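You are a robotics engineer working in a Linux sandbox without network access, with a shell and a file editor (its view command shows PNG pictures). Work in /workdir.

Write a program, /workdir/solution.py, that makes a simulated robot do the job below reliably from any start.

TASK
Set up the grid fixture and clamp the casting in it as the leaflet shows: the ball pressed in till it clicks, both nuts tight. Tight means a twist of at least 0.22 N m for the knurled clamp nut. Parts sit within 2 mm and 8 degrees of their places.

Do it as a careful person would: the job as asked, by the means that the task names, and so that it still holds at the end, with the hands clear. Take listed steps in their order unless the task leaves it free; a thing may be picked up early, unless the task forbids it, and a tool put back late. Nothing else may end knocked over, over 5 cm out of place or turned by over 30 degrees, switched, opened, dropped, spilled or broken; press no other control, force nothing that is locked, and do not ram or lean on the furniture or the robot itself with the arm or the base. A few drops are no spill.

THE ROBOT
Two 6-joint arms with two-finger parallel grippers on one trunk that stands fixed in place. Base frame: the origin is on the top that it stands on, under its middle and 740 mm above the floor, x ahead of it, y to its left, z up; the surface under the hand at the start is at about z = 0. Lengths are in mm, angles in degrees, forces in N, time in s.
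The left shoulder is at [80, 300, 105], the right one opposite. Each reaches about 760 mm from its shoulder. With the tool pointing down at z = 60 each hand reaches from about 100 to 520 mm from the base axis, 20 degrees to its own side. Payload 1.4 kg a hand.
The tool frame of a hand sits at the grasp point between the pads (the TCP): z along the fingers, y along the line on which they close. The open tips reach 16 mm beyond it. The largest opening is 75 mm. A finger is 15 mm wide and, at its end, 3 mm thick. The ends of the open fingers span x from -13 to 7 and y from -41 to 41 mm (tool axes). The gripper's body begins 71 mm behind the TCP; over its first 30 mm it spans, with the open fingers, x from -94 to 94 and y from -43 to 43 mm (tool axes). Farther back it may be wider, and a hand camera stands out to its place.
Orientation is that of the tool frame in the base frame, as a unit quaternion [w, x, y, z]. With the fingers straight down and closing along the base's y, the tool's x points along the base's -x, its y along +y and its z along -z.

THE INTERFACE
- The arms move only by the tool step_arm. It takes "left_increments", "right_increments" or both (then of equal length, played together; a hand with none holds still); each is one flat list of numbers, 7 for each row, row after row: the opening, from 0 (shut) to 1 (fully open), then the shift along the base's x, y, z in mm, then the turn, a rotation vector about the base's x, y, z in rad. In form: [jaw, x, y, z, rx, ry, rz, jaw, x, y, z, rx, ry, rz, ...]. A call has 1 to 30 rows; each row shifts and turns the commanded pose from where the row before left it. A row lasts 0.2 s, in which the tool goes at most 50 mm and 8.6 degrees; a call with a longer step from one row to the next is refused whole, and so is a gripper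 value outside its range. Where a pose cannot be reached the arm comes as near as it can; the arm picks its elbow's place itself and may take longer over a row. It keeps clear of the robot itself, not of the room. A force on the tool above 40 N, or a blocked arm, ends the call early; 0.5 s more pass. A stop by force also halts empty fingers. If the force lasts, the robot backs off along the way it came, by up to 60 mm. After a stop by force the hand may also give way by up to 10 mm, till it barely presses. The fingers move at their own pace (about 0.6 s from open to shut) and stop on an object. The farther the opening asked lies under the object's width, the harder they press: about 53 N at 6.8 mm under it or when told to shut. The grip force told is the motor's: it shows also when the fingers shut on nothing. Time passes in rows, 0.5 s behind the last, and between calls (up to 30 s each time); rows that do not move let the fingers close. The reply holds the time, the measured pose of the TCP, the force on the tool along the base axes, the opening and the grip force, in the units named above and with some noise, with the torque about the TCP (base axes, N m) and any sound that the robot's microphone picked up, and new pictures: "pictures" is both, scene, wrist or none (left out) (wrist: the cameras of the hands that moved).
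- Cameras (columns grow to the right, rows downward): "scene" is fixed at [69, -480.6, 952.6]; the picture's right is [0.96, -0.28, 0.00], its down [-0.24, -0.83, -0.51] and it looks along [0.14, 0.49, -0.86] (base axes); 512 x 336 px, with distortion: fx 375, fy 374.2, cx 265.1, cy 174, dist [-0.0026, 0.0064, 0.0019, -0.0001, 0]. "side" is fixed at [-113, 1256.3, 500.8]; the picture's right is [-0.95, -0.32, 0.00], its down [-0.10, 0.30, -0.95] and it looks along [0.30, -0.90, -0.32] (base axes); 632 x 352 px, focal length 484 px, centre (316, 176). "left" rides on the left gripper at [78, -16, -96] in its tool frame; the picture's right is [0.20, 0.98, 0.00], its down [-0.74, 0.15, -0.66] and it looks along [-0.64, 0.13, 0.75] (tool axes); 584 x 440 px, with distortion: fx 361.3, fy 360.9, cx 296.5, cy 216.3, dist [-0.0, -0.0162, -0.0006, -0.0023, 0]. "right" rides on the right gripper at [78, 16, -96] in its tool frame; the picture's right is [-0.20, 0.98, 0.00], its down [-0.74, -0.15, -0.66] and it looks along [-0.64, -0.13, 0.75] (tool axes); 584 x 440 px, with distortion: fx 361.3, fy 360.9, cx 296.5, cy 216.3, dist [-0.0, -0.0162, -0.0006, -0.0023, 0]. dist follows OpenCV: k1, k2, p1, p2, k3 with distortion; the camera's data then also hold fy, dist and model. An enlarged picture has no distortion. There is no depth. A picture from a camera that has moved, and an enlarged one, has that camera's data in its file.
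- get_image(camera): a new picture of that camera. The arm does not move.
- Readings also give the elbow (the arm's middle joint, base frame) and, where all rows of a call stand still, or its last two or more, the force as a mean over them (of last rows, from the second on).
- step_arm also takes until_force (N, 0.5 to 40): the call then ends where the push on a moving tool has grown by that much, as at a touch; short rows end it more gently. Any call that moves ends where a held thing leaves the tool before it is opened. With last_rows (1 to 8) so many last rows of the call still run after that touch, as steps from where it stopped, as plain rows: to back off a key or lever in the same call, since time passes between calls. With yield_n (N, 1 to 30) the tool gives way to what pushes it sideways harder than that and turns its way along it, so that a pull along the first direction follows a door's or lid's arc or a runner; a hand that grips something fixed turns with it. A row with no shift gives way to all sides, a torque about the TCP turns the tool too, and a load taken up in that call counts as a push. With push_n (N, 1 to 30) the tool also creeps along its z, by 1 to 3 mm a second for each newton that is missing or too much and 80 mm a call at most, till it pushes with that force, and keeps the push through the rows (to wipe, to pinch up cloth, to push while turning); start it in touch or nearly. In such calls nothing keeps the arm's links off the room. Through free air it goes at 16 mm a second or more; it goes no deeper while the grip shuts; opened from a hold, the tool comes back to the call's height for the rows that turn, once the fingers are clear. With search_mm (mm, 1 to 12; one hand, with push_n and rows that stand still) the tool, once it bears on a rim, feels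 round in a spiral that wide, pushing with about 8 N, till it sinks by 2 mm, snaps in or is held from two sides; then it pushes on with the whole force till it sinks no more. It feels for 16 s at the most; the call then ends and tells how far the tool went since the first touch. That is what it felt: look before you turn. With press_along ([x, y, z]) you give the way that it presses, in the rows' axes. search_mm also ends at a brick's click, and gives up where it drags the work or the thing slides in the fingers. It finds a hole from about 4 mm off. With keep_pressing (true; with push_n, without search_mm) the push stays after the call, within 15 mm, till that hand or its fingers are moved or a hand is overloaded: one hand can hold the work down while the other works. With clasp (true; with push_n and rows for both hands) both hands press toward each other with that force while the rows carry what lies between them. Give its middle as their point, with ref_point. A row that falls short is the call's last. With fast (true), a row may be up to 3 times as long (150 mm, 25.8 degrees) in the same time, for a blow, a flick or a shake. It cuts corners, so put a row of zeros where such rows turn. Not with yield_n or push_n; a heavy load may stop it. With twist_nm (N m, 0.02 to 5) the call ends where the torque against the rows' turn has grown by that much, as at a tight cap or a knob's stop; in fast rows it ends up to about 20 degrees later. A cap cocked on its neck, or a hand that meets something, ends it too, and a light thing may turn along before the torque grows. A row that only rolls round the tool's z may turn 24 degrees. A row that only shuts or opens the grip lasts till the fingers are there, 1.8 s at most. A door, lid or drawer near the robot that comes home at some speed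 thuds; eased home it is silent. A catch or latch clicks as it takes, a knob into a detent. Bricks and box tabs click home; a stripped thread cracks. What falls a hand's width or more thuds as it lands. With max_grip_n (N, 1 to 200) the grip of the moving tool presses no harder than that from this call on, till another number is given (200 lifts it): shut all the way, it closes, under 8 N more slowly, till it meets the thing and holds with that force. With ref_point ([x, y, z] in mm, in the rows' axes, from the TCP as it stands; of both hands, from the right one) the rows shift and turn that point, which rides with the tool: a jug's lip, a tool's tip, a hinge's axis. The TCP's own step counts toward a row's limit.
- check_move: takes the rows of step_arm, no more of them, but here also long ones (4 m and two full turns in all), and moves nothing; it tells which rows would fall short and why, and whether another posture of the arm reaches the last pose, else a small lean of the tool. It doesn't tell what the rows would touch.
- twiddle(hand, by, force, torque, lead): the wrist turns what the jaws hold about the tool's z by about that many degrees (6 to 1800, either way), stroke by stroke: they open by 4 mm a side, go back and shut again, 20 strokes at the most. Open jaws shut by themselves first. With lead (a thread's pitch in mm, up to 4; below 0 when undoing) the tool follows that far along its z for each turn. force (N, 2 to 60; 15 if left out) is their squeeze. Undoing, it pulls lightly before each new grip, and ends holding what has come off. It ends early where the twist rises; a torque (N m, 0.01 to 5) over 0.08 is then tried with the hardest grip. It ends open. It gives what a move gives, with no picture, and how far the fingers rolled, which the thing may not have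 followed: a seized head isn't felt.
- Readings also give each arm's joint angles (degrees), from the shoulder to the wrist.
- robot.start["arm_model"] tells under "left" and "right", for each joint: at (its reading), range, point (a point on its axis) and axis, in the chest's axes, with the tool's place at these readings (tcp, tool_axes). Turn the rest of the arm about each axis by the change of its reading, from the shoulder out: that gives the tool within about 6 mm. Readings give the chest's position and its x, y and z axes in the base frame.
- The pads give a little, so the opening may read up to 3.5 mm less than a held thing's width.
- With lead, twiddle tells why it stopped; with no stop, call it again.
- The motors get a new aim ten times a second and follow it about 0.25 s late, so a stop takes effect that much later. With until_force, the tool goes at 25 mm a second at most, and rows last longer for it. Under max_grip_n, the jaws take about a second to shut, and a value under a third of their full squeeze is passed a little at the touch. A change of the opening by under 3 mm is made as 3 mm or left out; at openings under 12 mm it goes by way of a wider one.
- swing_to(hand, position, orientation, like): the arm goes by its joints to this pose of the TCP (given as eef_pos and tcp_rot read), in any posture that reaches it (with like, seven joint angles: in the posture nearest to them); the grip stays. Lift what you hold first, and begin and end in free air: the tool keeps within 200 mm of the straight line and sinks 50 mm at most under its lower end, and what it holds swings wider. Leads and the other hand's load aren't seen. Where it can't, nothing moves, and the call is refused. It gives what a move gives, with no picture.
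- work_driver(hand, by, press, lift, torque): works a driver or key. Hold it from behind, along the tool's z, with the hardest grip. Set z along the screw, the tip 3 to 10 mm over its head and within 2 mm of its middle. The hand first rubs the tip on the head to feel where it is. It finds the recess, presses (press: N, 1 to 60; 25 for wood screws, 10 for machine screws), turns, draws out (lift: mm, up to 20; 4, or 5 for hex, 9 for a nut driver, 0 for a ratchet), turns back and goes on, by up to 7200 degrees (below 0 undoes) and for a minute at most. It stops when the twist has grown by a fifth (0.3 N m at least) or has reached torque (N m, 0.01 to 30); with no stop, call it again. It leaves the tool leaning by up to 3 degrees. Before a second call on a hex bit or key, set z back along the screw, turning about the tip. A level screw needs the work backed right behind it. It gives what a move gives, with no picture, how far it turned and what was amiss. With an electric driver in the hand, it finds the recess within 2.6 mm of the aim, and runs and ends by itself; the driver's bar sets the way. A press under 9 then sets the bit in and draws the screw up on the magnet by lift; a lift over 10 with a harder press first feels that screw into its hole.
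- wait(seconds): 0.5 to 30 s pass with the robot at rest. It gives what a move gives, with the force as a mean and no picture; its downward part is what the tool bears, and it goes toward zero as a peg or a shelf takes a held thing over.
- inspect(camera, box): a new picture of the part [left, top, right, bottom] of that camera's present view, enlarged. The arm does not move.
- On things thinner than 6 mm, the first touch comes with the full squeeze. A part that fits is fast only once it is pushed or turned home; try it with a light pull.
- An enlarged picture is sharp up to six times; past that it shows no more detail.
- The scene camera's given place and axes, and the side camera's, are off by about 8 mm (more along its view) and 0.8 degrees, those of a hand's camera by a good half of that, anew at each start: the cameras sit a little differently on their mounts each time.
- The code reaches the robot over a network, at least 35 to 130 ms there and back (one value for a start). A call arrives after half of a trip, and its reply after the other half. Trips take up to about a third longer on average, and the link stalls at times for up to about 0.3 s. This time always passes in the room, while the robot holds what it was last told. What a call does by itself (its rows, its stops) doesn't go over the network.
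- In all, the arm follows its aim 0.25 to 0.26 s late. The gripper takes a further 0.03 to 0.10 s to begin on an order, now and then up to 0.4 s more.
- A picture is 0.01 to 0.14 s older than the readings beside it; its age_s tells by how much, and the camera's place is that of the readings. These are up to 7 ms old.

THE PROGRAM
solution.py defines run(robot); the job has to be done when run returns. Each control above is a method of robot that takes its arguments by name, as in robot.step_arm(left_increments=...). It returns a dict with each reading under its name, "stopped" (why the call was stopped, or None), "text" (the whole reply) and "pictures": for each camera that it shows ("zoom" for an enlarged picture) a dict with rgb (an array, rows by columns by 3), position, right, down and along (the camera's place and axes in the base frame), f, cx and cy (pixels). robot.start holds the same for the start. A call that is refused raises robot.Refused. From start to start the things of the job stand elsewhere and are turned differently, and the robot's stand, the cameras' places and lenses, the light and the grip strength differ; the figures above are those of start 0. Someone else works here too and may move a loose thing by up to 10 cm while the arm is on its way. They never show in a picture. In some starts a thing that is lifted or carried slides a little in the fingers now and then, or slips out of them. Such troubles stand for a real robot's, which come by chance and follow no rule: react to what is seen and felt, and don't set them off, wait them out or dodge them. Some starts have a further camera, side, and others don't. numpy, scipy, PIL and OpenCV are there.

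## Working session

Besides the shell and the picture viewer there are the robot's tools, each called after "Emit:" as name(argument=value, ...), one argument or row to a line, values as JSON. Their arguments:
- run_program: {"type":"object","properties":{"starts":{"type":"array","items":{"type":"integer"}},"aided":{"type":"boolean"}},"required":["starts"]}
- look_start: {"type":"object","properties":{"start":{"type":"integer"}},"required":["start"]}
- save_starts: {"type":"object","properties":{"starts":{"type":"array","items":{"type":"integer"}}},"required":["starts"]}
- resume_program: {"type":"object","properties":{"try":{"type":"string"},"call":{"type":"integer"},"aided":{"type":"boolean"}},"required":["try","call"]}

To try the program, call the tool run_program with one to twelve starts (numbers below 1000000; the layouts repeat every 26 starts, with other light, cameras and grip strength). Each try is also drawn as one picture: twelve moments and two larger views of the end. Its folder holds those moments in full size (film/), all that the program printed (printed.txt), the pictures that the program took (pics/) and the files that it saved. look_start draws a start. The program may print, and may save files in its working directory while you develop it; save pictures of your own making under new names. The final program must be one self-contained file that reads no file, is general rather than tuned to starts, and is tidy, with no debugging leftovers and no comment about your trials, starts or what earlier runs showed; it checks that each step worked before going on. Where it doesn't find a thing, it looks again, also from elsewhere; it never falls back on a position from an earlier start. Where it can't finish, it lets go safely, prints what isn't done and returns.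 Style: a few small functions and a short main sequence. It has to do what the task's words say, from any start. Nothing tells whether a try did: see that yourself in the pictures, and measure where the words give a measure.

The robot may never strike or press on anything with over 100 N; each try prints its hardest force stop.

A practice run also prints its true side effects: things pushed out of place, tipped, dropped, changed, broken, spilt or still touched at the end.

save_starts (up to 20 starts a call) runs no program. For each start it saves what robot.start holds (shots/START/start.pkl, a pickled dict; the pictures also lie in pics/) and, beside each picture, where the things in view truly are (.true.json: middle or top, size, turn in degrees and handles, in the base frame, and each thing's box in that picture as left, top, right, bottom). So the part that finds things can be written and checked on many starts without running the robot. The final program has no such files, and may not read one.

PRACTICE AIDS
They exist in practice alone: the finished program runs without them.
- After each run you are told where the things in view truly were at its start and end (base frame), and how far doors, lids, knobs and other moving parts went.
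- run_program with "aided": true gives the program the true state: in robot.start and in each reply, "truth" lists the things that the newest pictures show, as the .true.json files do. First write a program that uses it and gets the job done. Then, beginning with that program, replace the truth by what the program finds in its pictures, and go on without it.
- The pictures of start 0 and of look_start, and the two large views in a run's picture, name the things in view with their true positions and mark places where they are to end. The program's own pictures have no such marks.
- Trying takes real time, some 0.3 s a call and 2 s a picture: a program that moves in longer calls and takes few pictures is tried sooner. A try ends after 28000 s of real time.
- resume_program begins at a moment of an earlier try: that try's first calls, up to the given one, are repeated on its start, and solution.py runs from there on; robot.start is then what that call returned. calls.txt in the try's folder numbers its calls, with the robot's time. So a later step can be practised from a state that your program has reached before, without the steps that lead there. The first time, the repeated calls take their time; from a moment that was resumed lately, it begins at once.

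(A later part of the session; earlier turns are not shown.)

```bash
cd /workdir/dev; cat src/30_picture.py src/40_kin.py src/50_plate.py
```

```text
# ---------------------------------------------------------------- pictures

HUES = {"red": (358, 22, 0.45), "yellow": (47, 16, 0.55), "brass": (52, 20, 0.42),
        "blue": (216, 22, 0.42), "green": (138, 24, 0.46), "wood": (33, 10, 0.3)}
BENCH = np.array([0.87, 1.0, 0.89])


def likeness(rgb, paint):
    """How well colours fit a paint: from 0 to 1 for a hue, else by their brightness."""
    if paint not in HUES:
        return np.log(rgb.sum(-1) + 20) * (1.5 if paint == "bright" else -1.5)
    hsv = cv2.cvtColor(np.ascontiguousarray(rgb, np.float32), cv2.COLOR_RGB2HSV)
    hue, width, saturation = HUES[paint]
    off = np.abs((hsv[..., 0] - hue + 180) % 360 - 180)
    chroma = hsv[..., 1] * hsv[..., 2] / (hsv[..., 2] + 4)
    return np.clip((width - off) / 8 + 0.5, 0, 1) * np.clip((chroma - saturation) / 0.16 + 0.5, 0, 1)


def balance(rgb):
    """The gains that give the green bench its known colour."""
    colours = rgb.reshape(-1, 3) + 1.0
    colours = colours[colours[:, 1] > 60] / colours[colours[:, 1] > 60, 1:2]
    return BENCH / np.median(colours[(colours[:, 0] < 0.97) & (colours.sum(1) < 2.86)], 0)


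class Picture:
    """An undistorted, colour-balanced picture with the camera's pose and the solids in its way."""

    def __init__(self, data, gains):
        self.pose, self.screens, self.focal = np.eye(4), [], data["f"]
        self.lens = np.array([[data["f"], 0, data["cx"] - 0.5],
                              [0, data.get("fy", data["f"]), data["cy"] - 0.5], [0, 0, 1]])
        rgb = data["rgb"].astype(np.float32)
        self.size = np.array(rgb.shape[1::-1])
        if data.get("dist") is not None:
            maps = cv2.initUndistortRectifyMap(self.lens, np.array(data["dist"], float), None,
                                               self.lens, tuple(self.size), cv2.CV_32FC1)
            rgb = cv2.remap(rgb, *maps, cv2.INTER_LINEAR, borderMode=cv2.BORDER_REPLICATE)
        self.rgb = cv2.GaussianBlur(rgb * np.float32(gains), (0, 0), 0.6)

    @property
    def eye(self):
        return self.pose[:3, 3]

    def project(self, points):
        local = (points - self.eye) @ self.pose[:3, :3] @ self.lens.T
        return local[..., :2] / np.maximum(local[..., 2:], 1.0)

    def on_level(self, pixels, z):
        """Where the rays through these pixels meet the height z."""
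        pixels = np.asarray(pixels, float)
        rays = np.concatenate([pixels, np.ones(pixels.shape[:-1] + (1,))], -1)
        rays = rays @ inv(self.lens).T @ self.pose[:3, :3].T
        return self.eye + rays * (z - self.eye[2]) / np.minimum(rays[..., 2:], -1e-3)

    def holds(self, pixels, border=2):
        return ((pixels > border) & (pixels < self.size - 1 - border)).all(-1)

    def shows(self, points, border=30):
        """Whether these points are in plain view, near enough and not seen too flatly."""
        rays = self.eye - points
        seen = self.holds(self.project(points), border) & (norm(rays, axis=1) < np.minimum(540, 1.8 * rays[:, 2]))
        for solid in self.screens + STANDS:
            seen[seen] = ~solid.hides(points[seen], self.eye, 5)
        return seen

    def sample(self, pixels):
        return cv2.remap(self.rgb, np.float32(pixels), None, cv2.INTER_LINEAR,
                         borderMode=cv2.BORDER_REPLICATE)

    def scale(self, point):
        """Pixels to a millimetre at this point."""
        return self.focal / max((point - self.eye) @ self.pose[:3, 2], 1.0)

    def grain(self, point):
        """The finest detail worth looking for at this point, in mm."""
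        return max(1 / self.scale(point), 0.22)


@dataclass
class Fit:
    pose: np.ndarray
    support: float = 0.0       # the share of the model's edges that the picture bears out
    count: int = 0
    weight: np.ndarray = None  # the inverse covariance of a nudge of the pose


def find_edges(picture, shape, pose, reach):
    """How many grains the picture's edges lie outside the model's, and how a nudge moves those."""
    back = inv(pose)
    screens = [solid.moved(back) for solid in picture.screens]
    grain = picture.grain(pose[:3, 3])
    points, tangents, insides, paints = shape.edge_points(apply(back, picture.eye), screens, 3.5 * grain)
    pixel = grain * picture.scale(pose[:3, 3])
    points, tangents, insides = apply(pose, points), tangents @ pose[:3, :3].T, apply(pose, insides)
    pixels = picture.project(points)
    normals = unit(picture.project(points + 0.1 * tangents) - pixels) @ [[0, 1], [-1, 0]]
    normals *= np.sign(((pixels - picture.project(insides)) * normals).sum(1))[:, None]
    keep = picture.holds(pixels, 4)
    if keep.sum() < 12:
        return None
    points, pixels, normals, paints = points[keep], pixels[keep], normals[keep], paints[keep]
    steps = np.arange(-np.ceil(reach) - 3, np.ceil(reach) + 4)
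    colours = picture.sample(pixels[:, None] + normals[:, None] * steps[:, None] * pixel)
    slope = norm(colours[:, 3:-1] - colours[:, 1:-3], axis=2)
    score = np.sqrt(slope / (colours[:, 2:-2].sum(2) + 60))
    for paint in set(paints) - {"steel"}:
        fits = likeness(colours[paints == paint], paint)
        score[paints == paint] *= np.clip(1.5 * (fits[:, :-4] - fits[:, 4:]), 0, 1)
    before, middle, after = slope[:, :-2], slope[:, 1:-1], slope[:, 2:]
    score = score[:, 1:-1] * ((middle >= before) & (middle > after))
    best = (np.arange(len(score)), (score / (1 + (steps[3:-3] / reach) ** 2)).argmax(1))
    bend = np.minimum((before - 2 * middle + after)[best], -1e-6)
    gaps = steps[3:-3][best[1]] + np.clip(0.5 * (before - after)[best] / bend, -0.5, 0.5)
    trust = np.clip(score[best] / 0.15 - 0.7, 0, 1) * np.where(paints == "steel", 0.4, 1.0)
    along = np.stack([((picture.project(points + 0.01 * axis) - pixels) * normals).sum(1) / 0.01 / pixel
                      for axis in np.eye(3)], 1)
    return gaps, np.c_[along, np.cross(points - pose[:3, 3], along)], trust, paints


def fit_pose(picture, shape, guess, slack, reach=3.0, axes=np.eye(4)):
    """Moves a shape onto its edges in the picture, starting within reach mm of them.

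    slack tells how far the guess may be off: three shifts and three turns, in these axes.
    """
    axes = np.kron(np.eye(2), axes[:3, :3])
    pose, stiffness = guess, axes @ np.diag(np.array(slack, float) ** -2) @ axes.T
    first = np.clip(reach / picture.grain(guess[:3, 3]), 2.5, 45)
    for reach in np.r_[np.geomspace(first, 2.5, 5), 2]:
        edges = find_edges(picture, shape, pose, reach)
        if edges is None:
            return Fit(guess)
        gaps, rates, trust, paints = edges
        step, spread = np.zeros(6), 0.25 * reach
        for _ in range(4):
            share = trust / (1 + ((gaps - rates @ step) / (2 * spread)) ** 2) ** 2
            weighted = rates.T * share / spread ** 2 * min(1, 60 / len(gaps))
            step = np.linalg.solve(weighted @ rates + stiffness,
                                   weighted @ gaps - stiffness @ difference(pose, guess))
        pose = nudged(pose, step)
    met = trust * (np.abs(gaps - rates @ step) < 1.1)
    support = met.sum() / np.where(paints == "steel", 0.4, 1.0).sum()
    return Fit(pose, support, int((met > 0.3).sum()), weighted @ rates)


# ---------------------------------------------------------------- kinematics

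LIMITS = DEG * np.array([[-145, -88, 2, -88, -88, -118], [145, 118, 175, 88, 88, 118]])
# An arm's errors: its base (5), joint zeros, joint play, joint sag and camera mount (6 each).
ERROR_SIZES = np.r_[[3] * 3, [1.2 * DEG] * 2, DEG * np.array([2, 1.5, 1.5, 3, 2, 3]),
                    [0.12 * DEG] * 6, [0.4 * DEG] * 6, [4] * 3, [0.5 * DEG] * 3]


def shoulder(side):
    return np.array([60, 300 * side, 105.0])


def links(side, q):
    """The frames of the elbow, the wrist and the tool."""
    elbow = shift(shoulder(side)) @ turn(2, q[..., 0]) @ shift(20, 0, 0)
    elbow = elbow @ turn(1, q[..., 1]) @ shift(0, 0, 264)
    wrist = elbow @ turn(1, q[..., 2]) @ shift(-60, 0, 245) @ turn(1, q[..., 3]) @ shift(0, 0, 74)
    return elbow, wrist, wrist @ turn(0, q[..., 4]) @ turn(2, q[..., 5]) @ shift(44, 0, 166.3)


def joints_for(side, tool, stretch=0.99):
    """The joint angles that give a tool pose; NaN beyond the arm's length."""
    x, y, z = np.moveaxis((tool @ [-44, 0, -166.3, 1])[..., :3] - shoulder(side), -1, 0)
    yaw = np.arctan2(y, x)
    local = turn(2, -yaw) @ tool
    pitch = np.arctan2(local[..., 0, 2], local[..., 2, 2]) % (2 * np.pi)
    out, up = np.hypot(x, y) - 20 - 74 * np.sin(pitch), z - 74 * np.cos(pitch)
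    forearm = np.hypot(60, 245)
    cosine = (out ** 2 + up ** 2 - 264 ** 2 - forearm ** 2) / (2 * 264 * forearm)
    bend = np.arccos(np.where(np.abs(cosine) < stretch, cosine, np.nan))
    lift = np.arctan2(out, up) - np.arctan2(forearm * np.sin(bend), 264 + forearm * cosine)
    bend = bend + np.arctan2(60, 245)
    return np.stack([yaw, lift, bend, pitch - lift - bend, np.arcsin(np.clip(-local[..., 1, 2], -1, 1)),
                     np.arctan2(local[..., 1, 0], local[..., 1, 1])], -1)


def joint_room(q):
    """How far the joints are from their nearest limit."""
    return np.nan_to_num(np.minimum(q - LIMITS[0], LIMITS[1] - q).min(-1), nan=-1.0)


def nominal_mount(side):
    mount = shift(78.2, -16.3 * side, -96.4)
    mount[:3, :3] = Rotation.from_matrix([[0.2032 * side, -0.7386, -0.6428],
                                          [0.9791, 0.1534 * side, 0.1333 * side],
                                          [0, -0.6565, 0.7544]]).as_matrix()
    return mount


def true_base(side, errors):
    tilt = turn(0, errors[..., 3]) @ turn(1, errors[..., 4])
    return shift(shoulder(side) + errors[..., :3]) @ tilt @ shift(-shoulder(side))


def joint_errors(errors, q, lead=0.0):
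    """True less read joint angles; lead tells which way each motor was last driven."""
    slopes = np.sin(np.cumsum(q[..., 1:4], -1) - [0, 0.24, 0])
    none = np.zeros(q.shape[:-1])
    load = np.stack([none, 0.7 * (slopes[..., 0] + slopes[..., 1]), slopes[..., 1], slopes[..., 2],
                     np.sin(q[..., 4]), none], -1)
    return errors[..., 5:11] + errors[..., 11:17] * lead + errors[..., 17:23] * load


def true_tool(side, errors, q, lead=0.0):
    return true_base(side, errors) @ links(side, q + joint_errors(errors, q, lead))[2]


def true_mount(side, errors):
    tilt = turn(0, errors[..., 26]) @ turn(1, errors[..., 27]) @ turn(2, errors[..., 28])
    return nominal_mount(side) @ shift(errors[..., 23:26]) @ tilt


def small_twists(poses):
    """Shift and rotation vector of poses that lie near the identity."""
    spin = (poses - np.swapaxes(poses, -1, -2))[..., [2, 0, 1], [1, 2, 0]] / 2
    return np.concatenate([poses[..., :3, 3], spin], -1)


def in_camera(picture, fit, noise):
    """A fit as the camera's pose in the thing's frame, with a matrix that whitens its error."""
    back = picture.pose[:3, :3].T
    lever = np.cross(np.eye(3), picture.eye - fit.pose[:3, 3]).T
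    rates = np.block([[back, back @ lever], [0 * back, back]])
    spread = rates @ inv(fit.weight + np.diag([1e-3] * 3 + [1] * 3)) @ rates.T
    return inv(fit.pose) @ picture.pose, np.linalg.cholesky(inv(spread + np.diag(noise) ** 2)).T


class Calibration:
    """Both arms' errors and the plate's place, fitted to views of the plate."""

    NOISE = np.array([0.35] * 3 + [0.08 * DEG] * 3)

    def __init__(self):
        self.values, self.plate_known = np.zeros(2 * len(ERROR_SIZES) + 3), False
        self.sizes = np.r_[ERROR_SIZES, ERROR_SIZES, 100, 100, 1]
        self.priors, self.views = self.values.copy(), {1: [], -1: []}

    def errors(self, side, values=None):
        values = self.values if values is None else values
        return values[..., :len(ERROR_SIZES)] if side > 0 else values[..., len(ERROR_SIZES):-3]

    def plate(self, values=None):
        values = self.values if values is None else values
        return shift(values[..., -3:] * [1, 1, 0] + TOP * Z) @ turn(2, values[..., -1])

    def place(self, picture):
        """Gives a picture its camera's pose, as now reckoned."""
        errors = self.errors(picture.side)
        picture.tool = true_tool(picture.side, errors, *picture.joints)
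        picture.pose = picture.tool @ true_mount(picture.side, errors)
        picture.screens = [solid.moved(picture.tool) for solid in fingers(picture.width)]
        return picture

    def add_view(self, picture, fit):
        if not self.plate_known:
            self.values[-3:] = self.priors[-3:] = *fit.pose[:2, 3], heading(fit.pose[:, 0])
            self.plate_known = True
        self.views[picture.side].append((*picture.joints, *in_camera(picture, fit, self.NOISE)))
        self.solve()

    def pin_plate(self):
        """Keeps the plate where it is now reckoned, so that places found so far stay valid."""
        self.priors[-3:], self.sizes[-3:] = self.values[-3:], (0.01, 0.01, 1e-4)

    def misfits(self, values):
        """Whitened errors, six to an observation, for each row of values."""
        rows, values = [], values[:, None]
        for side in (1, -1):
            if self.views[side]:
                errors = self.errors(side, values)
                q, lead, seen, whiten = map(np.array, zip(*self.views[side]))
                off = inv(self.plate(values) @ seen) @ true_tool(side, errors, q, lead) @ true_mount(side, errors)
                rows.append((whiten @ small_twists(off)[..., None])[..., 0])
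        return np.concatenate(rows, 1)

    def solve(self, rounds=2):
        steps = np.diag(self.sizes * 1e-3)
        for done in range(rounds):
            misfits = self.misfits(self.values + np.vstack([0 * steps[0], steps]))
            sizes = norm(misfits[0], axis=1, keepdims=True)
            misfits = (misfits / np.hypot(1, sizes / max(5, 2 * np.median(sizes)))).reshape(len(misfits), -1)
            rates = (misfits[1:] - misfits[0]) / 1e-3
            pull = rates @ misfits[0] + (self.values - self.priors) / self.sizes
            self.values = self.values - self.sizes * np.linalg.solve(rates @ rates.T + np.eye(len(rates)), pull)


# ---------------------------------------------------------------- finding the plate

def dark_holes(picture):
    """The middles of dark ellipses in the picture, and the colour of the ring round each."""
    value = picture.rgb.max(2)
    around = cv2.morphologyEx(value, cv2.MORPH_CLOSE, np.ones((41, 41), np.uint8))
    middles, rings = [], []
    for outline in cv2.findContours(np.uint8(value < 0.62 * around), cv2.RETR_LIST, cv2.CHAIN_APPROX_NONE)[0]:
        if len(outline) < 10 or not picture.holds(outline, 1).all():
            continue
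        middle, (short, long), _ = cv2.fitEllipse(outline)
        if short > max(2, 0.3 * long) and abs(cv2.contourArea(outline) / (np.pi / 4 * short * long) - 1) < 0.08:
            colours = picture.sample(middle + 2.1 * (outline - np.array(middle)))
            fits = [paint for paint in RINGS if likeness(colours, paint).mean() > 0.4]
            middles.append(middle)
            rings.append(fits[0] if fits else "")
    return np.array(middles).reshape(-1, 2), np.array(rings, str)


def grow_grid(flat, rings, cells, seed):
    """Spreads a guess of the holes' grid cells out from a seed; gives the matches."""
    paints = np.array([next((p for p in RINGS if tuple(hole) in RINGS[p]), "") for hole in HOLES])
    for radius, limit in ((1.6, 0.3), (2.5, 0.3), (4, 0.25), (9, 0.2), (9, 0.1)):
        gaps = norm(cells[:, None] - HOLES, axis=2)
        nearest = gaps.argmin(1)
        good = (gaps.min(1) < limit) & (norm(cells - seed, axis=1) < radius) & (paints[nearest] == rings)
        if good.sum() < 4 + radius // 2:
            return np.zeros(len(flat), bool), None
        if radius < 3:
            basis = np.c_[flat, np.ones(len(flat))]
            cells = basis @ np.linalg.lstsq(basis[good], HOLES[nearest[good]], rcond=None)[0]
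        elif (mapping := cv2.findHomography(flat[good], np.float64(HOLES[nearest[good]]))[0]) is not None:
            cells = cv2.perspectiveTransform(flat[None], mapping)[0]
    return good, HOLES[nearest]


def spot_plate(picture):
    """The plate's pose from its holes and coloured rings alone, or None."""
    pixels, rings = dark_holes(picture)
    flat = picture.on_level(pixels, TOP)[:, :2]
    places = flat @ [1, 1j]
    best, match = 0, None
    for i in np.flatnonzero(rings != ""):
        steps = [step for step in places - places[i] if 0.7 < abs(step) / PITCH < 1.25]
        for step, seed, quarter in itertools.product(steps[:2], RINGS[rings[i]], (1, 1j, -1, -1j)):
            cells = (places - places[i]) / step * quarter + complex(*seed)
            good, holes = grow_grid(flat, rings, np.c_[cells.real, cells.imag], seed)
            if good.sum() > max(best, 13) and (rings[good] != "").sum() >= 4:
                best, match = good.sum(), (PITCH * np.c_[holes[good], np.zeros(good.sum())], pixels[good])
    if match is None:
        return None
    _, rotation, position = cv2.solvePnP(*match, picture.lens, None, flags=cv2.SOLVEPNP_IPPE)
    pose = picture.pose @ motion(np.r_[position.ravel(), rotation.ravel()])
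    return pose if pose[2, 2] > 0.95 else None
```

```bash
cd /workdir/dev; cat src/60_arm.py src/70_cell.py src/80_plan.py
```

```text
# ---------------------------------------------------------------- moving an arm

DITHER = DEG * np.array([0.5, 1, -1, 1, 0.8, 0.5])  # about the joints' dead bands
OPEN = 75.0


def raised(tool, heights):
    return shift(np.multiply.outer(heights, Z)) @ tool


class Arm:
    """One arm: its last readings, its motors' aim and the part that it holds."""

    def __init__(self, robot, side, calibration):
        self.robot, self.side, self.calibration = robot, side, calibration
        self.name = "left" if side > 0 else "right"
        self.reading, self.opening = robot.start, OPEN
        self.part, self.held = None, None  # held is the part's pose in the tool frame
        self.aim, self.rest = self.joints, DEG * np.array([65 * side, -15, 88, 76, 0, 0])
        self.gains = balance(robot.start["pictures"][self.name]["rgb"])

    def read(self, key):
        return np.array(self.reading[f"{self.name}_{key}"], float)

    @property
    def errors(self):
        return self.calibration.errors(self.side)

    @property
    def joints(self):
        pose = shift(self.read("eef_pos"))
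        pose[:3, :3] = Rotation.from_quat(np.roll(self.read("tcp_rot"), -1)).as_matrix()
        return joints_for(self.side, pose, 1.0)

    @property
    def lead(self):
        return np.clip((self.aim - self.joints) / (0.3 * DEG), -1, 1)

    @property
    def tool(self):
        return true_tool(self.side, self.errors, self.joints, self.lead)

    @property
    def load(self):
        return [solid.moved(self.held) for solid in self.part.kind.hull] if self.part else []

    def joints_at(self, tools):
        q = joints_for(self.side, inv(true_base(self.side, self.errors)) @ tools)
        return q - joint_errors(self.errors, q)

    def parked(self):
        """The room that the arm takes at rest, with a margin."""
        elbow, _, tool = links(self.side, self.rest)
        return [box(65, 65, -264, 55).moved(elbow), box(125, 75, -215, 35, (0, 0)).moved(tool),
                box(85, 65, -55, 300, (-30, 0)).moved(elbow @ turn(1, self.rest[2]))]

    def gaps(self, q, obstacles, opening=None, load=None):
        """How far the arm, its hand and its load stay from the obstacles at each row of joint angles."""
        tools, elbows = true_tool(self.side, self.errors, q), links(self.side, q)[0]
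        solids = hand(self.side, opening or self.opening) + (self.load if load is None else load)
        return np.min([gaps_between(solids, tools, obstacles),
                       gaps_between(solids, inv(elbows) @ tools, [UPPER_ARM]),
                       gaps_between([WRIST], tools @ shift(-44, 0, 0) @ turn(2, -q[:, 5]), obstacles),
                       gaps_between([FOREARM], elbows @ turn(1, q[:, 2]), obstacles)], 0)

    def call(self, control, **arguments):
        self.reading = {**self.reading, **getattr(self.robot, control)(**arguments)}

    def rows(self, stations, step=35.0):
        """Rows of joint angles from the present aim through the stations."""
        rows = [self.aim]
        for q in stations:
            poses = links(self.side, np.linspace(rows[-1], q, 9))[2]
            rates = 8 * np.array([difference(*pair) for pair in zip(poses[1:], poses)])
            count = max(norm(rates[:, :3], axis=1).max() / step, norm(rates[:, 3:], axis=1).max() / (7.5 * DEG))
            rows.extend(np.linspace(rows[-1], q, int(count) + 2)[1:])
        return np.array(rows[1:])

    def play(self, rows):
        """Steps through rows of joint angles."""
        if not np.isfinite(rows).all():
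            raise Trouble(f"the {self.name} arm can't reach that far")
        for first in range(0, len(rows), 30):
            poses = links(self.side, np.vstack([self.aim, rows[first:first + 30]]))[2]
            steps = [[self.opening / OPEN, *difference(*pair)] for pair in zip(poses[1:], poses)]
            self.call("step_arm", pictures="none", **{f"{self.name}_increments": np.ravel(steps).tolist()})
            if self.reading["stopped"] or "out of reach" in self.reading["text"]:
                self.aim = self.joints
                raise Trouble(f"the {self.name} arm: {self.reading['stopped'] or 'a pose was out of reach'}")
            self.aim = rows[first:first + 30][-1]

    def set_jaws(self, opening):
        self.opening = opening
        self.play(np.array([self.aim] * 4))

    def travel(self, goal, obstacles):
        """Goes to these joint angles, with the arm raised or bent aside as the obstacles need."""
        needed = min(25, self.gaps(np.array([self.aim, goal]), obstacles).min() - 1)
        lifts = np.outer([0, 6, 12, 20, 30], [0, -1, 0, 0, 0, 0])
        sizes = np.outer(np.linspace(8, 30, 80), [0.5, 1, 1, 1, 0.5, 0])
        gap, route = -np.inf, None
        for detour in DEG * np.vstack([lifts, CHANCE.normal(size=(80, 6)) * sizes]):
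            ends = np.clip([self.aim + detour, goal + detour], *(LIMITS + [[4 * DEG], [-4 * DEG]]))
            stations = [*ends, goal] if detour.any() else [goal]
            gap, route = max((gap, route), (self.gaps(self.rows(stations, 15), obstacles).min(), stations),
                             key=lambda choice: choice[0])
            if gap >= needed:
                break
        if gap < min(needed, 8):
            raise Trouble(f"the {self.name} hand has no free way")
        self.play(self.rows(route + [goal]))

    def glide(self, tools, shake=1.0, tail=8):
        """Follows the poses with a tremor that overcomes the joints' friction and dies away at the end."""
        goals = self.joints_at(np.array(tools))
        shakes = np.r_[[shake] * len(goals), np.linspace(shake, 0.35, tail), 0]
        shakes *= (-1) ** np.arange(len(shakes))
        rows = np.vstack([goals, [goals[-1]] * (tail + 1)]) + shakes[:, None] * DITHER
        self.play(np.vstack([self.rows([goals[0]], 10)[:-1], rows]) if np.isfinite(rows).all() else rows)

    def settle(self, tool, tolerance=np.inf):
        """Comes to rest at a near pose in free air, and takes the rest as the new aim."""
        for _ in range(3):
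            self.glide([tool], 1.4, 19)
            self.aim = self.joints
            if norm(self.tool[:3, 3] - tool[:3, 3]) < tolerance:
                break

    def look(self, point=None, span=None):
        """A picture from the hand's camera; with a point, one enlarged to about span mm round it."""
        if point is None:
            self.call("get_image", camera=self.name)
            return self.picture(self.reading["pictures"][self.name])
        whole = self.picture(self.robot.start["pictures"][self.name])
        half = whole.size / 2 * np.clip(span * whole.scale(point) / whole.size[1], 1 / 6, 1)
        middle = np.clip(whole.project(point), half, whole.size - half)
        self.call("inspect", camera=self.name, box=np.r_[middle - half, middle + half].round().astype(int).tolist())
        return self.picture(self.reading["pictures"]["zoom"])

    def picture(self, data):
        picture = Picture(data, self.gains)
        picture.side, picture.joints, picture.width = self.side, (self.joints, self.lead), self.read("grip_width")
        return self.calibration.place(picture)


# ---------------------------------------------------------------- looking round the bench

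def grid(*ranges):
    """Every combination of the values, as one flat array for each range."""
    return [values.ravel() for values in np.meshgrid(*ranges, indexing="ij")]


class Cell:
    """Both arms and all that is known of the bench."""

    def __init__(self, robot):
        self.calibration = Calibration()
        self.arms = [Arm(robot, side, self.calibration) for side in (1, -1)]
        self.floors, self.parts = [TABLE], []
        # Until they are seen, the things on the bench and behind it are given ample room.
        self.clutter = box(2000, 2000, 0, 85)
        self.furniture = [box(400, 2000, 0, 300, (785, 0)).moved(turn(2, angle) @ shift(120 * abs(angle), 0, 0))
                          for angle in (-0.8, 0, 0.8)] + [self.clutter]

    @property
    def plate(self):
        return self.calibration.plate()

    def obstacles(self, arm=None, but=None):
        parts = [solid.moved(part.pose) for part in self.parts if part is not but for solid in part.kind.hull]
        others = [solid for other in self.arms if arm and other is not arm for solid in other.parked()]
        return self.floors + STANDS + self.furniture + parts + others

    def floor_under(self, point):
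        """The bench, the plate or the block: whichever lies highest under the point."""
        below = [solid for solid in self.floors if solid.distance(np.array([[*point[:2], 0]])) < 1e-6]
        return max(below, key=lambda solid: solid.points[:, 2].max())

    def park(self, arm):
        if np.abs(arm.aim - arm.rest).max() > 5 * DEG:
            arm.travel(arm.rest, self.obstacles(arm))

    def go(self, arm, q):
        """Parks the other arm and takes this one to the joint angles."""
        self.park(self.arms[arm is self.arms[0]])
        arm.travel(q, self.obstacles(arm))

    def viewpoints(self, arm, point, distance):
        """Joint angles at which the hand's camera sees the point, and how slanted each view is."""
        azimuth, slant, spin = grid(DEG * np.arange(0, 360, 30), DEG * np.array([8, 20, 32, 44, 55]),
                                    DEG * np.arange(0, 360, 20))
        cameras = shift(point) @ turn(2, azimuth) @ turn(1, slant) @ shift(0, 0, distance) @ DOWN @ turn(2, spin)
        q = arm.joints_at(cameras @ turn(0, -14 * DEG) @ inv(true_mount(arm.side, arm.errors)))
        keep = (joint_room(q) > 5 * DEG) & (np.abs(q[:, 4]) < 65 * DEG) & (np.abs(q[:, 0]) < 110 * DEG)
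        for solid in STANDS:
            keep &= ~solid.hides(cameras[:, :3, 3], point + 15 * Z, 15)
        keep[keep] = arm.gaps(q[keep], self.obstacles(arm)) > 30
        return q[keep], slant[keep]

    def look_at(self, point, distances=(340, 420)):
        """A picture of this point by whichever hand sees it well, or None."""
        offers = [(abs(slant / DEG - 22) + 8 * norm(q - arm.aim) + 0.1 * distance + 6 * CHANCE.random(), arm, q)
                  for arm in self.arms for distance in distances
                  for q, slant in zip(*self.viewpoints(arm, point, distance))]
        if not offers:
            return None
        return self.photograph(*min(offers, key=lambda offer: offer[0])[1:])

    def photograph(self, arm, q):
        """A picture from these joint angles. If it shows the plate, it adds to the calibration."""
        self.go(arm, q)
        arm.play(np.array([q]))
        picture = arm.look()
        guess = spot_plate(picture)
        if guess is not None:
            fit = fit_pose(picture, PLATE, guess, [5] * 3 + [2 * DEG] * 3, 1.5)
            note("plate", arm.name, round(fit.support, 2), fit.count, tw(fit.pose, self.plate))
            if fit.support > 0.6:
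                self.calibration.add_view(picture, fit)
        PICTURES.append(picture)
        return self.calibration.place(picture)

    def find_plate(self):
        for x, y in itertools.product((350, 250, 450), (-100, 100, -300, 300)):
            self.look_at(np.array([x, y, 0.0]))
            if self.calibration.plate_known:
                wall = box(2000, 200, -TOP, 900, (0, 610))
                leaflet = tent(700).moved(shift(0, 110, -TOP))
                self.furniture = [wall.moved(self.plate), leaflet.moved(self.plate), self.clutter]
                return
        raise Trouble("the plate is not to be seen")

    def calibrate(self, arm):
        """Views the plate from postures that differ as much as they can."""
        q = np.vstack([self.viewpoints(arm, self.plate[:3, 3], distance)[0] for distance in (240, 300, 360, 420)])
        novelty, pictures = 100 - norm(q - arm.aim, axis=1), []
        while len(q) and len(self.calibration.views[arm.side]) < 6 and len(pictures) < 10:
            chosen = q[novelty.argmax()]
            novelty = np.minimum(novelty, norm((q - chosen) * [2, 1, 1, 1, 1, 0.7], axis=1))
            pictures.append(self.photograph(arm, chosen))
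        return pictures

    def sweep(self, pictures=()):
        """Yields pictures of every stretch of the bench that those given don't show."""
        x, y = grid(np.arange(-540, 541, 30.0), np.arange(-330, 241, 30.0))
        spots = apply(self.plate, np.c_[x, y, 0 * x - TOP])
        reach = np.hypot(spots[:, 0] - 60, np.abs(spots[:, 1]) - 300)
        spots = spots[(reach > 90) & (reach < 660) & (norm(spots, axis=1) > 90) & (spots[:, 0] > 0)]
        for picture in pictures:
            spots = spots[~picture.shows(spots)]
        while len(spots):
            gaps = norm(spots - spots[0], axis=1)
            picture = self.look_at(spots[gaps < 200].mean(0))
            note("sweep", len(spots), spots[gaps < 200].mean(0), picture and picture.side)
            spots = spots[(gaps > 50) & ~(picture.shows(spots) if picture else gaps < 100)]
            if picture:
                yield picture


PICTURES = []
# ---------------------------------------------------------------- choosing grips

TILTS, SPINS = DEG * np.arange(-175, 185, 5), DEG * np.arange(0, 360, 10)
HOVER = 42.0


def grip_pose(kind, tilt, spin):
    """The tool in the part's frame. A tilt turns it about the line on which the fingers close."""
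    bend = np.sin(2 * np.abs(tilt))[..., None]
    return (shift(kind.grip + 2 * bend * Z) @ turn(2, spin) @ turn(1, tilt) @ DOWN
            @ shift((-11 - 1.5 * np.abs(bend)) * Z))


def grip_costs(cell, part, pose, hover=HOVER):
    """How awkward each arm, tilt and spin is with the part at this pose; inf where it can't be."""
    tilts, spins = grid(TILTS, SPINS)
    tools = pose @ grip_pose(part.kind, tilts, spins)
    upright = (tools[:, 2, 2] < -0.5) & (np.abs(tools[:, 2, 1]) < 0.36)
    if part.kind is STRAP:
        upright &= np.abs(np.sin(spins)) < 0.01
    floor = cell.floor_under(pose[:3, 3])
    others = [solid for solid in cell.obstacles(part) if solid is not floor]
    costs = np.full((2, len(tools)), np.inf)
    for arm, row in zip(cell.arms, costs):
        q, above = (arm.joints_at(shift(0, 0, z) @ tools[upright]) for z in (0, hover))
        room = np.minimum(joint_room(q), joint_room(above)) / DEG
        index, q, room = (values[room > 2] for values in (np.flatnonzero(upright), q, room))
        opening = part.kind.width + 14
        gaps = np.minimum(arm.gaps(q, others, opening, []), 3 * arm.gaps(q, [floor], opening, []) + 9)
        row[index] = np.where(gaps > 2, 60 / np.clip(gaps, 2, 14) + 40 / np.minimum(room, 12)
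                              + 12 * (1 + tools[index, 2, 2]) + 40 * np.abs(tools[index, 2, 1])
                              + 0.5 * np.abs(q[:, 5]), np.inf)
    return costs.reshape(2, len(TILTS), len(SPINS))


def loosened(kind, costs):
    """A round part can be put down with any spin, however it was gripped."""
    return costs.min(-1, keepdims=True) + np.zeros(costs.shape[-1]) if kind.round else costs


def stopovers(cell, part):
    """Free poses on the bench or the plate where the part can be put down for a new grip."""
    kind, poses = part.kind, []
    spots = [(x, y, -TOP) for x in range(-240, 241, 60) for y in (-150, -215)]
    for x, y, z in spots + [(x, y, 0) for x in (-105, -45, 15) for y in (-45, 45)]:
        for lying, rest in enumerate(kind.rests[:2]):
            turns = [0] if kind.round and not lying else np.arange(8) * np.pi / 4
            poses += [cell.plate @ shift(x, y, z) @ turn(2, angle) @ rest for angle in turns if lying or z < 0]
    poses = np.array(poses)
    return poses[gaps_between(kind.hull, shift(0, 0, 8) @ poses, cell.obstacles(part)) > 7]


@dataclass
class Leg:
    """One carry: which arm grips how, and where it puts the part."""
    cost: float
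    arm: Arm
    grip: np.ndarray
    target: np.ndarray
    release: np.ndarray  # the tool in the target's frame
    final: bool


def plan_leg(cell, part, place, stops=0):
    """The first carry of the best way to the place with up to so many stopovers."""
    kind = part.kind
    targets = [cell.plate @ place, *(stopovers(cell, part) if stops else [])]
    costs = np.array([grip_costs(cell, part, pose, HOVER if index else kind.entry + 12)
                      for index, pose in enumerate(targets)])
    onward = np.r_[0, np.full(len(targets) - 1, np.inf)]
    for _ in range(stops):
        held = loosened(kind, (costs + onward[:, None, None, None]).min(0))
        onward[1:] = (costs[1:] + held).min((1, 2, 3)) + 10
    putting = costs + onward[:, None, None, None]
    total = grip_costs(cell, part, part.pose) + loosened(kind, putting.min(0))
    side, tilt, spin = np.unravel_index(total.argmin(), total.shape)
    choices = np.where(kind.round | (SPINS == SPINS[spin]), putting[:, side, tilt], np.inf)
    target, last_spin = np.unravel_index(choices.argmin(), choices.shape)
    note("leg", kind.name, round(total.min(), 1), cell.arms[side].name, "tilt", round(TILTS[tilt] / DEG), "spins", round(SPINS[spin] / DEG), round(SPINS[last_spin] / DEG), "to", target, targets[target][:3, 3], targets[target][2, 2].round())
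    return Leg(total.min(), cell.arms[side], grip_pose(kind, TILTS[tilt], SPINS[spin]), targets[target],
               grip_pose(kind, TILTS[tilt], SPINS[last_spin]), target == 0)
```

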